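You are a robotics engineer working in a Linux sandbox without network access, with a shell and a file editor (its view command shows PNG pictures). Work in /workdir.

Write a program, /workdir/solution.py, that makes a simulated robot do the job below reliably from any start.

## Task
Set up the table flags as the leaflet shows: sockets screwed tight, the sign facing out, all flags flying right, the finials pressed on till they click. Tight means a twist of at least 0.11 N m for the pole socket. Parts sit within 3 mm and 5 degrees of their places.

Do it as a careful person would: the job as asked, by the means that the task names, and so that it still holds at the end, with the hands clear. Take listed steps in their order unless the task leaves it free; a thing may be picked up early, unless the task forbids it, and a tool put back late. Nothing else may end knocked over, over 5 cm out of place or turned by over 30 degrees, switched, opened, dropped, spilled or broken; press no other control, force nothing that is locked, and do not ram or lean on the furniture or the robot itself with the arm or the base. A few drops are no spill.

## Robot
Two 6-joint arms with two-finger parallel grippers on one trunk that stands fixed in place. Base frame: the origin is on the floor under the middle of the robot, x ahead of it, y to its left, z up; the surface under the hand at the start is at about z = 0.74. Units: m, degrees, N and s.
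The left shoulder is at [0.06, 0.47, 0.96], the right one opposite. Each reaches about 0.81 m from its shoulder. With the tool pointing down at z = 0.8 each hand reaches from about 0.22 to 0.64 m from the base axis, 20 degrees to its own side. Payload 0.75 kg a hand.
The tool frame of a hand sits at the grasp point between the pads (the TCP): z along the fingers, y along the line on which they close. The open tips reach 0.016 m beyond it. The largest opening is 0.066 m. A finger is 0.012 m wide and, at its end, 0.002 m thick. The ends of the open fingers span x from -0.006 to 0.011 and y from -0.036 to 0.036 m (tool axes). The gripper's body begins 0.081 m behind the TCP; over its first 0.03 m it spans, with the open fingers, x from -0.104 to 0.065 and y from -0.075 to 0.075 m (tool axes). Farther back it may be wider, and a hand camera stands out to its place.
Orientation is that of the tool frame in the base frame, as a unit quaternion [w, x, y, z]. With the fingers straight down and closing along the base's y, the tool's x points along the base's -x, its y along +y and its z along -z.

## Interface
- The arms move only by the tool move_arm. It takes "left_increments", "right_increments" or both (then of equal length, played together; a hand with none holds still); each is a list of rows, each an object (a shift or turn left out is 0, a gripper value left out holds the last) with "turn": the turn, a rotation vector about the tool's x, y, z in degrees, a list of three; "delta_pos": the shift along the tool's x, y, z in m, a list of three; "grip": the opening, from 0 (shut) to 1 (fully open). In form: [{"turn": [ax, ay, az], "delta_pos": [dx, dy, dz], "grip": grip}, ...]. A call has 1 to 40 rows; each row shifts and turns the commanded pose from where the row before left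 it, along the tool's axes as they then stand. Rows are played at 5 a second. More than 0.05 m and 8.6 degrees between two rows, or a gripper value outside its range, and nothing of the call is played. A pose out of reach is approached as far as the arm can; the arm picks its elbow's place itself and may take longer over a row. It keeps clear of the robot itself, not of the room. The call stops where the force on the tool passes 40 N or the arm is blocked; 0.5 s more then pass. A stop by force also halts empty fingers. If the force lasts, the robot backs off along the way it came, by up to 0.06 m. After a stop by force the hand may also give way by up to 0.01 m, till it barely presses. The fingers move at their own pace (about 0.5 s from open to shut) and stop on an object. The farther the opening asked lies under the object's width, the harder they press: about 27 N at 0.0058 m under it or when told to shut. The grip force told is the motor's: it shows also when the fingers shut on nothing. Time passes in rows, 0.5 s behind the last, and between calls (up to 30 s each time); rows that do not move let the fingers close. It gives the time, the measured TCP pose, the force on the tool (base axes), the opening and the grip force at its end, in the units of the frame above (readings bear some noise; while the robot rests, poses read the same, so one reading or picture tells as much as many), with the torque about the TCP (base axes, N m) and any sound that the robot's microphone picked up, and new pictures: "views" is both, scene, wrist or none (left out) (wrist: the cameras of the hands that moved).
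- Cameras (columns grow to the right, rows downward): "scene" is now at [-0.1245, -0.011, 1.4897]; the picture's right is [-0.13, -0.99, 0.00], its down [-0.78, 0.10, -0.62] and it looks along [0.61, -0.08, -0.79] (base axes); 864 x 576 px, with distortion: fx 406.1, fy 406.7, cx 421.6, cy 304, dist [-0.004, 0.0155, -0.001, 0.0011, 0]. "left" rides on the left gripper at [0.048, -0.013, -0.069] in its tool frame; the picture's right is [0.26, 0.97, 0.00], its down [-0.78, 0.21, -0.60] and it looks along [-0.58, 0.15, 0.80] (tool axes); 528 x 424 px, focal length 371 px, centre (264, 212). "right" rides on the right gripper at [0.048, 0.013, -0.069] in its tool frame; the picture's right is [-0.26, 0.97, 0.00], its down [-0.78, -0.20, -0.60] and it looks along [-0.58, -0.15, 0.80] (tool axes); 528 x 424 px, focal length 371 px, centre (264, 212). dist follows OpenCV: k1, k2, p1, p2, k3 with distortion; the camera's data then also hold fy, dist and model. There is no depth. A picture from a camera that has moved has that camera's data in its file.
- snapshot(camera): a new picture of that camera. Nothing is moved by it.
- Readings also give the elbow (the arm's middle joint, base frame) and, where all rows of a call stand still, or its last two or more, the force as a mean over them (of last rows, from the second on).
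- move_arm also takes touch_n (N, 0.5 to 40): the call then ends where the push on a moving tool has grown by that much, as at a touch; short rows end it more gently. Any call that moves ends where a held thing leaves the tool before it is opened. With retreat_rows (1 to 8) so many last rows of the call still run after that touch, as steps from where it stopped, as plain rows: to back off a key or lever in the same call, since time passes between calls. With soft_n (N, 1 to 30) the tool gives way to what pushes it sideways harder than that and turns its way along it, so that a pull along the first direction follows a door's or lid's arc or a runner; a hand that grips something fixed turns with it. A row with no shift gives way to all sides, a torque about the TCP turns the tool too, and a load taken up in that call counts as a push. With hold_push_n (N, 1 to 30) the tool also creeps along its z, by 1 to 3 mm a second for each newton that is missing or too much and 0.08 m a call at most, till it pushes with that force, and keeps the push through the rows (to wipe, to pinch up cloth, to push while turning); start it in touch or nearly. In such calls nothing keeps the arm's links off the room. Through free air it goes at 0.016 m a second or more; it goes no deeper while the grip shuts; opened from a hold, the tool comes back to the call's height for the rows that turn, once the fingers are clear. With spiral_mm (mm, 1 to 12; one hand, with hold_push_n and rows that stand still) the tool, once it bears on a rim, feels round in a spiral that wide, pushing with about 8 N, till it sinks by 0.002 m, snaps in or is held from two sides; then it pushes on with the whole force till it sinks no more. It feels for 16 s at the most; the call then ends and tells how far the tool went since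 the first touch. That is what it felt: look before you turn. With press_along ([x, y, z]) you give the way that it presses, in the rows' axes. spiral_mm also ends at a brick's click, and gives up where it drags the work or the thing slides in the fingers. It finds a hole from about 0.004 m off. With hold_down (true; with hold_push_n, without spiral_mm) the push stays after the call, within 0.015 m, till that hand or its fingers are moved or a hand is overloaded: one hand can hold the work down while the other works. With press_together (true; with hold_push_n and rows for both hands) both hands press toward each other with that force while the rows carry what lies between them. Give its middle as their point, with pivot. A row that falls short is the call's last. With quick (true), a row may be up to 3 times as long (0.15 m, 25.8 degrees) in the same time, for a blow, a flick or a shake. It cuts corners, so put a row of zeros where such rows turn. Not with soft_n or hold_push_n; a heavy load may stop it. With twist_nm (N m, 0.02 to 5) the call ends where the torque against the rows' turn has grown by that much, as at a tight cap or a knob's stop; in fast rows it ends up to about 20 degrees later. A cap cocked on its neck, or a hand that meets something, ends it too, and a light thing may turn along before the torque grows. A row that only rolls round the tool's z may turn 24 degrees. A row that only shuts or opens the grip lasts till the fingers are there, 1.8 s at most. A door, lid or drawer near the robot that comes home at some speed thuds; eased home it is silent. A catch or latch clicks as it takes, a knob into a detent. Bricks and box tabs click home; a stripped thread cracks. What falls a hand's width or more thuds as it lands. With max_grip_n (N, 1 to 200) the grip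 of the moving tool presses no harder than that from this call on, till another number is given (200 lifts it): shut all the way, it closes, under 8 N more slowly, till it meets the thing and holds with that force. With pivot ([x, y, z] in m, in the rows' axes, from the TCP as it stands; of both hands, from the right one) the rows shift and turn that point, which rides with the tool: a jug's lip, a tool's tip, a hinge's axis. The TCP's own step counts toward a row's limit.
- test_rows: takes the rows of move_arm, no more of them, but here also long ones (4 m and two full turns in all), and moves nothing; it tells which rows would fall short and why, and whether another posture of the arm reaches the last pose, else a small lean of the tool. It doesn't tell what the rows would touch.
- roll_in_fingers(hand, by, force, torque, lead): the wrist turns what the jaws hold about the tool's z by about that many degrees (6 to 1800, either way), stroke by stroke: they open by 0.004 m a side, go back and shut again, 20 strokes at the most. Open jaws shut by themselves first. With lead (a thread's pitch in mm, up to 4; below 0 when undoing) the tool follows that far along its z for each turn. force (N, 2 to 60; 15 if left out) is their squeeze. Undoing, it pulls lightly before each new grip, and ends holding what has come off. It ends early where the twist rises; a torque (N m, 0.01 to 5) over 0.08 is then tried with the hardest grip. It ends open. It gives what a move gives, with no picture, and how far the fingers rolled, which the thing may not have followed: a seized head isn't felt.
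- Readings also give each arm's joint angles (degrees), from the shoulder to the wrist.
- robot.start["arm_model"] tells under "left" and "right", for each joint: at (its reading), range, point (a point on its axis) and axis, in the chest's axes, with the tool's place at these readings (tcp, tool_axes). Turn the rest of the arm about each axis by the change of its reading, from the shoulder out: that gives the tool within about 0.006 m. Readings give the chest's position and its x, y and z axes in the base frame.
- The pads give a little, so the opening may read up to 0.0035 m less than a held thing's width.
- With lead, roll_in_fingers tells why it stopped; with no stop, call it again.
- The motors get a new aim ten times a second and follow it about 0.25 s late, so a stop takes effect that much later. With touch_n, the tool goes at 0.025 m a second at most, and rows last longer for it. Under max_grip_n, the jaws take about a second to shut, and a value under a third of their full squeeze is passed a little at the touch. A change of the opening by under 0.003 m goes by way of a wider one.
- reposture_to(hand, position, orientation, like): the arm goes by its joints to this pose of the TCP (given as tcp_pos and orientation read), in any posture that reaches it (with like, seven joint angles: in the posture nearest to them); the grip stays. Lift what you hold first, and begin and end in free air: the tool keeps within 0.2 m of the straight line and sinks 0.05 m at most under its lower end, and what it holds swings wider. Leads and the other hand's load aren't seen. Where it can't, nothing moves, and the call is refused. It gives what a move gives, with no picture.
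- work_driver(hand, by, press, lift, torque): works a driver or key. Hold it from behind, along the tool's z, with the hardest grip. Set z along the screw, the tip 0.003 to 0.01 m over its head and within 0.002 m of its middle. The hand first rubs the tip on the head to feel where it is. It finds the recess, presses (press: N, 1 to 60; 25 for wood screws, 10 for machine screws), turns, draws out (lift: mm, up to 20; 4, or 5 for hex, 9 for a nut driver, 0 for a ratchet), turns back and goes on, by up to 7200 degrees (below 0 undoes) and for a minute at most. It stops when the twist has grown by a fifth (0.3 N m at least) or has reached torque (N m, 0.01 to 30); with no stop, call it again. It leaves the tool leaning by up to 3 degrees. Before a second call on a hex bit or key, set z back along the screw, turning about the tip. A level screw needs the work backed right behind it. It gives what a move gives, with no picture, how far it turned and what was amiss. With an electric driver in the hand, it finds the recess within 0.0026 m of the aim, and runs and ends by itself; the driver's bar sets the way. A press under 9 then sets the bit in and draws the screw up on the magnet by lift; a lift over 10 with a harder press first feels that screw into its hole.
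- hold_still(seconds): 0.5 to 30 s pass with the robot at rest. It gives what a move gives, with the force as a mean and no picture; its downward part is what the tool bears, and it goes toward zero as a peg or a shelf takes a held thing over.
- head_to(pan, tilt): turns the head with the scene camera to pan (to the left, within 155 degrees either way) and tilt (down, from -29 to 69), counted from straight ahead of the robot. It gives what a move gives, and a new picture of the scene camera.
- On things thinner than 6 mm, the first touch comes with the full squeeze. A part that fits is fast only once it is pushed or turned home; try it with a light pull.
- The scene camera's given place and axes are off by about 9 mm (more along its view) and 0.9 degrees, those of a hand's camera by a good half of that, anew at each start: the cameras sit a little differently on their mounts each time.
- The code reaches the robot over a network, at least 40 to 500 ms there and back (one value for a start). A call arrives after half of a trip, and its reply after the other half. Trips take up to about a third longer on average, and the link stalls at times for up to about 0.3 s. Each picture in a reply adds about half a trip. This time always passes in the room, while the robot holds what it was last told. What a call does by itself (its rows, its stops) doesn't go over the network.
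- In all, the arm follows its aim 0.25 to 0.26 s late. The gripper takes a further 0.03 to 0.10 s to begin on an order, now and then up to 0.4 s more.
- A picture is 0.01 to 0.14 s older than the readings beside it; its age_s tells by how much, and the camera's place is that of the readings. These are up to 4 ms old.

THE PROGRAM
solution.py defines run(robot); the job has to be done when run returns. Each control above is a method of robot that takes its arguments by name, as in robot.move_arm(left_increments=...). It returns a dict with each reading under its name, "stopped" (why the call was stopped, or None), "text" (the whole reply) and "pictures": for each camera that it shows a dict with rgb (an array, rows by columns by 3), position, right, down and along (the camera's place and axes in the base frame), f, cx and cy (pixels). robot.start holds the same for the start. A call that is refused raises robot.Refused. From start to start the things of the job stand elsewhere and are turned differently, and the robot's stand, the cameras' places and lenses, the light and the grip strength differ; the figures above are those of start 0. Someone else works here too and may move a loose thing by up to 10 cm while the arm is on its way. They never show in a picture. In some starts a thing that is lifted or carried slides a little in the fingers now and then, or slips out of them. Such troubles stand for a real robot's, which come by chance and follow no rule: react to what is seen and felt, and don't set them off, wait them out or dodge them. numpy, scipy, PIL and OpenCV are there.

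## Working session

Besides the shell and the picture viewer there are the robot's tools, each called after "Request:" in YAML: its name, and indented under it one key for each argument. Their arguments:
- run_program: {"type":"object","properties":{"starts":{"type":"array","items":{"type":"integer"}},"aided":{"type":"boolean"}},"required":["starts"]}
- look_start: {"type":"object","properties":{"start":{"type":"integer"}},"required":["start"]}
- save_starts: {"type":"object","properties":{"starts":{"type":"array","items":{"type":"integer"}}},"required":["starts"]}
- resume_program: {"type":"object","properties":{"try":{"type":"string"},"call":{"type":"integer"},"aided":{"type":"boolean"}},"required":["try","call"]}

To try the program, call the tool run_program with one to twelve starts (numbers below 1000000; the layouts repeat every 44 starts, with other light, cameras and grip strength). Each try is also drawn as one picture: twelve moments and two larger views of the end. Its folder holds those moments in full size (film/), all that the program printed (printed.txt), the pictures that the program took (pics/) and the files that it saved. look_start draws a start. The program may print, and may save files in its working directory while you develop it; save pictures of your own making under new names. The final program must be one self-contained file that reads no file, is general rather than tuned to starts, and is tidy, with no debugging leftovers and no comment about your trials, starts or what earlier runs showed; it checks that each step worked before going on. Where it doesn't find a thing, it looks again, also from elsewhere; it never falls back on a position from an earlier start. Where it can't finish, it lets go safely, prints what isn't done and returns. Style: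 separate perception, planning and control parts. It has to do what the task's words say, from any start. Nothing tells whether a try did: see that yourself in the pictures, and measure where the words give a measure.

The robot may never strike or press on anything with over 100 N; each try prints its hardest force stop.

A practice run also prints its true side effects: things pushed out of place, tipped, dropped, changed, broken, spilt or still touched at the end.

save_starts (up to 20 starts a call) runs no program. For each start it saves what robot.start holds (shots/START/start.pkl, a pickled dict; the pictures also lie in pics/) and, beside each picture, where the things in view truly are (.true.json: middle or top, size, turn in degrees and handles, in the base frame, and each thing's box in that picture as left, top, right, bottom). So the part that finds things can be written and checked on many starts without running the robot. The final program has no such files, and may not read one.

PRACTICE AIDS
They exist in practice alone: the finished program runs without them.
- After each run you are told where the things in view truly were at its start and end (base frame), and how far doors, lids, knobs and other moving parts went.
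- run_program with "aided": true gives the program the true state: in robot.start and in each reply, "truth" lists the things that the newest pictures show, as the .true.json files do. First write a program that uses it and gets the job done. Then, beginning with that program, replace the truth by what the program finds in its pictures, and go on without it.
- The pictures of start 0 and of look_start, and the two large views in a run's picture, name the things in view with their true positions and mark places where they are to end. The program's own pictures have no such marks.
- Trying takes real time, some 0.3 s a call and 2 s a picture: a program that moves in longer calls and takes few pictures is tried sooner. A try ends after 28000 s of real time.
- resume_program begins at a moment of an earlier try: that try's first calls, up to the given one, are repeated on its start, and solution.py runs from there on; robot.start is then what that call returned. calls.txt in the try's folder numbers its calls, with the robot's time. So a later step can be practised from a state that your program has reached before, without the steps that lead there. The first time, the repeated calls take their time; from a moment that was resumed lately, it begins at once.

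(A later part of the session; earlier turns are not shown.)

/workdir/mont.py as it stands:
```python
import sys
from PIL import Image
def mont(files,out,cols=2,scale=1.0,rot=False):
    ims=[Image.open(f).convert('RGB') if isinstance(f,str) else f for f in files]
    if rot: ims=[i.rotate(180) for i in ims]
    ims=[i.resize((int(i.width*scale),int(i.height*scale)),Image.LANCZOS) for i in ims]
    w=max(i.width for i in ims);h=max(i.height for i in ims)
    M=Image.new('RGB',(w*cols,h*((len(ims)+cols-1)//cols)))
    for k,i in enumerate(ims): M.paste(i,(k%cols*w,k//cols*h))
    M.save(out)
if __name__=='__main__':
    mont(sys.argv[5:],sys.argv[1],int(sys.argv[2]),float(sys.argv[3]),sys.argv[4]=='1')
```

View /workdir/v/end_a.png

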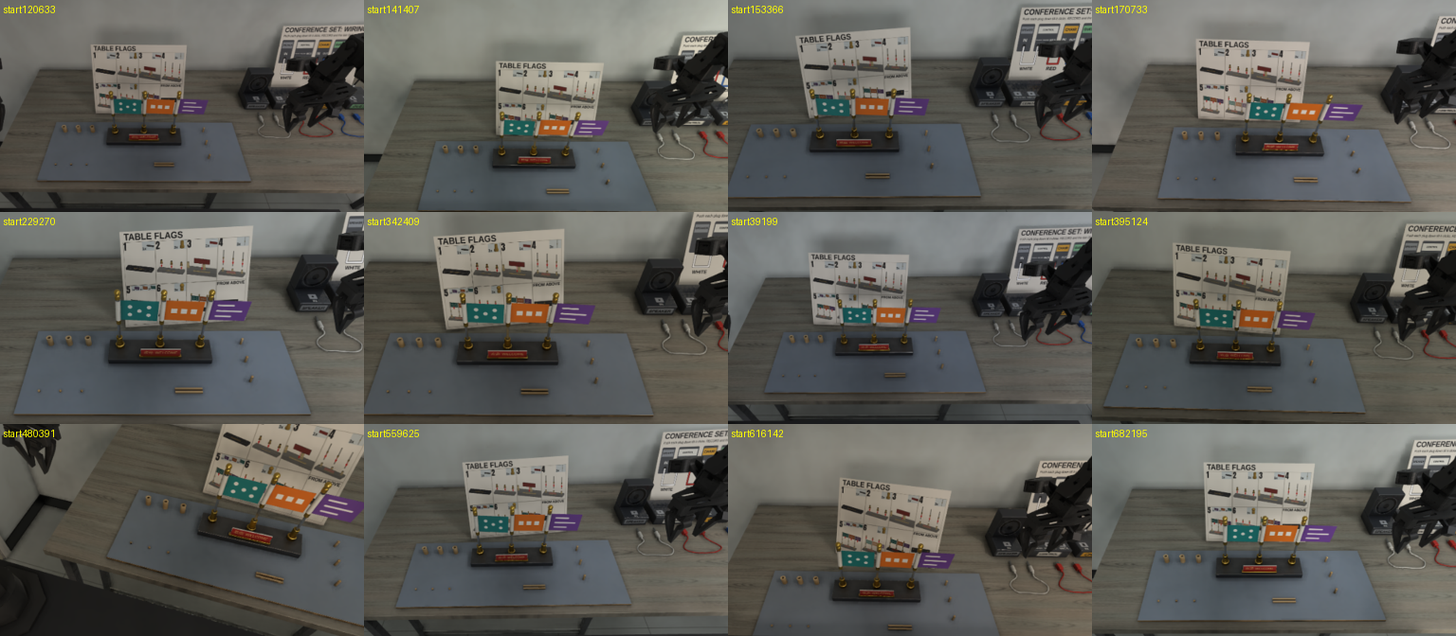

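View /workdir/v/end_b.png

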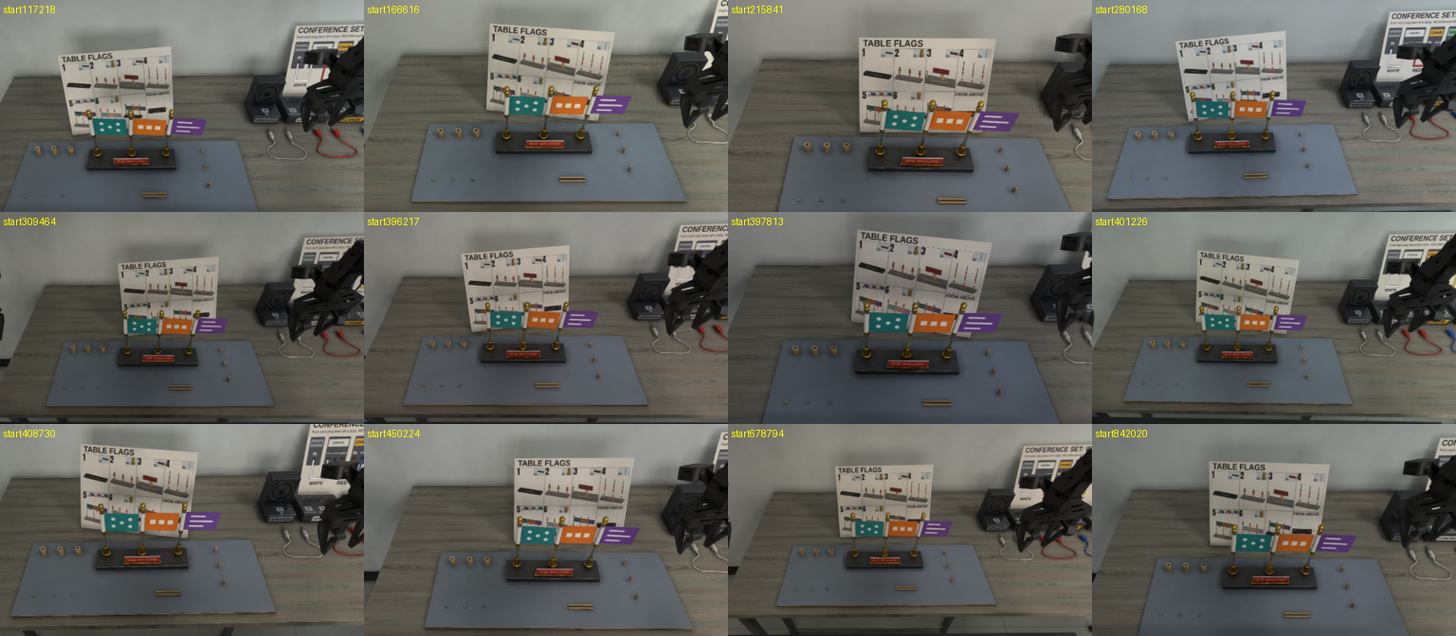

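```bash
cd /workdir && P=runs/050_start396217/pics && Q=runs/050_start309464/pics && python3 mont.py v/f396.png 4 0.7 1 $P/1066_left.png $P/1069_left.png $P/1078_left.png $P/1081_left.png $P/1083_left.png $P/1092_left.png $P/1095_left.png $P/1097_left.png $Q/062_left.png $Q/068_left.png $Q/073_left.png $Q/090_right.png; python3 - <<'E'
from PIL import Image
from mont import mont
Q='/workdir/runs/050_start309464/pics/'
mont([Image.open(Q+n).crop((220,150,620,400)) for n in ('051_scene.png','098_scene.png')],'/workdir/v/f309.png',2,1.6)
E
```

```text
(no output)
```

View /workdir/v/f396.png

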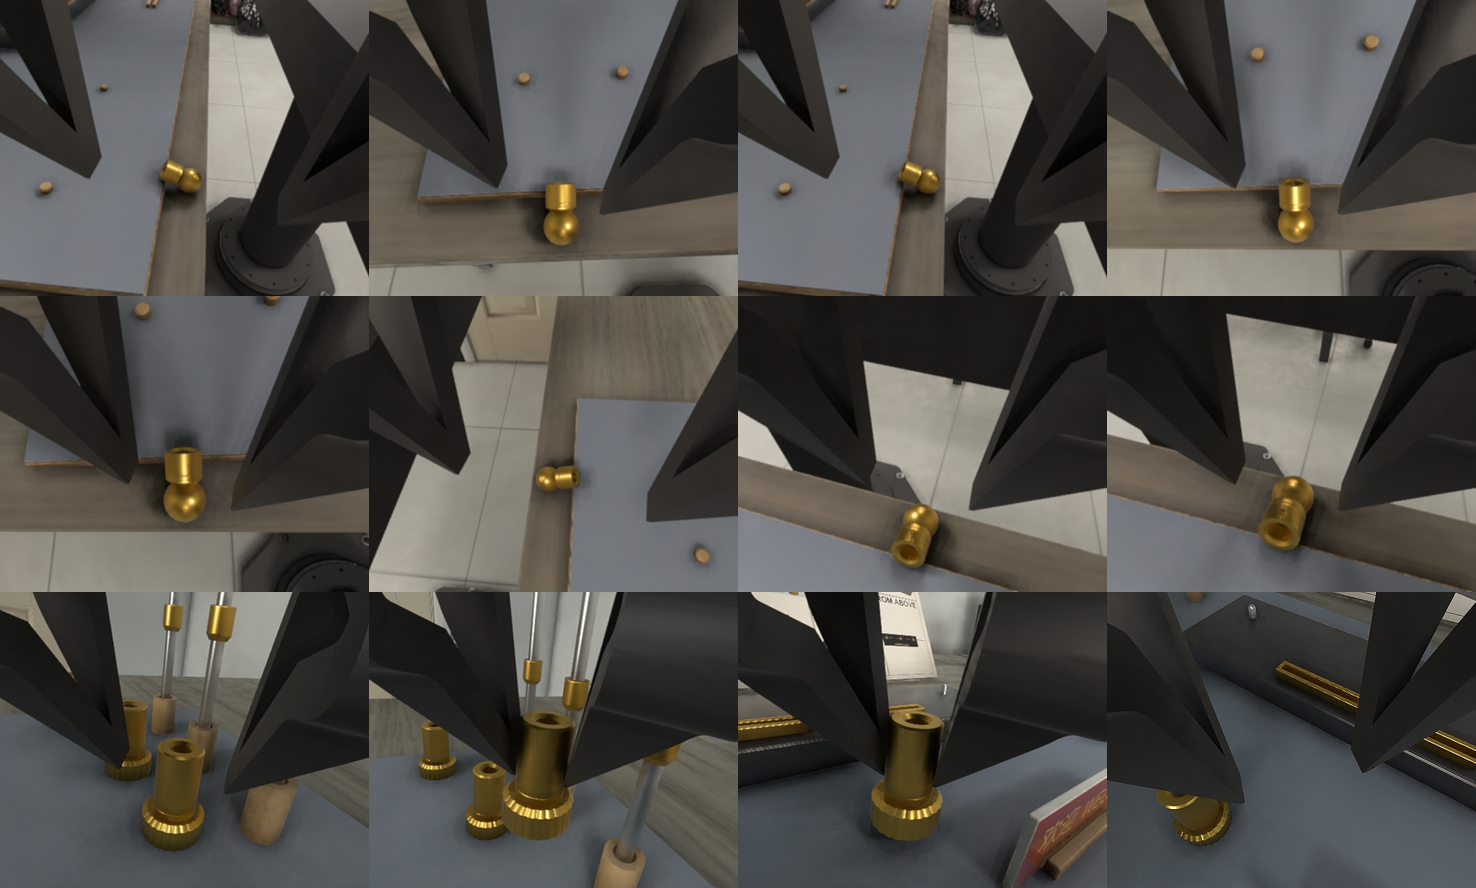

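View /workdir/v/f309.png

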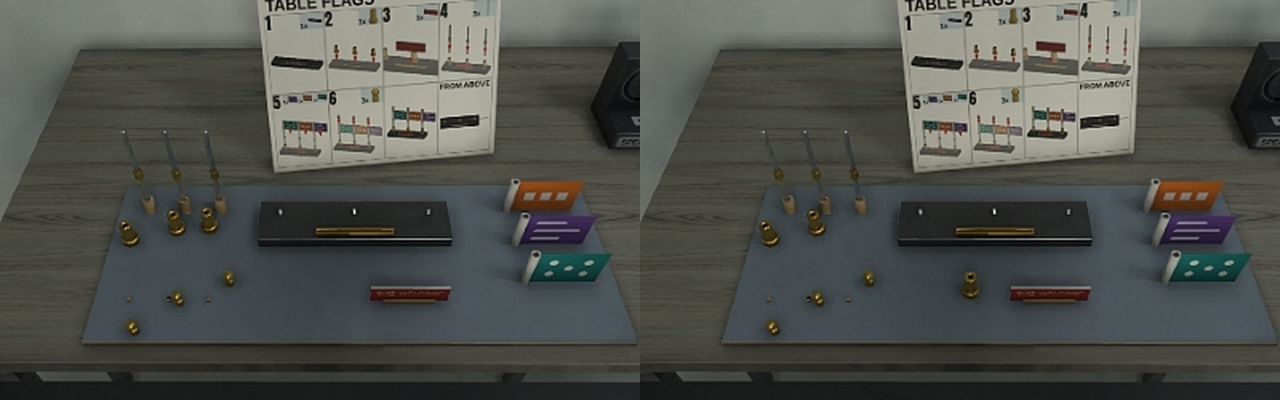

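```bash
cd /workdir && cmp solution.py runs/050_start396217/solution.py && cmp solution.py runs/049_start141407/solution.py && echo same; cat runs/049_*/printed.txt runs/050_*/printed.txt | cut -c1-90 | sed -E 's/(left|middle|right) //g' | sort | uniq -c
```

```text
same
     24 The table flags are set up.
      2 pressing the finial on: the finial is not where it was
      1 putting the pole in: the arm was stopped: out of reach
      1 putting the pole in: the arm was stopped: stopped in row 5 (hand): the for
      1 putting the pole in: the pole does not go onto the socket
      1 putting the socket on: the socket is not where it was
      5 putting the socket on: the socket slipped out of the hand
```

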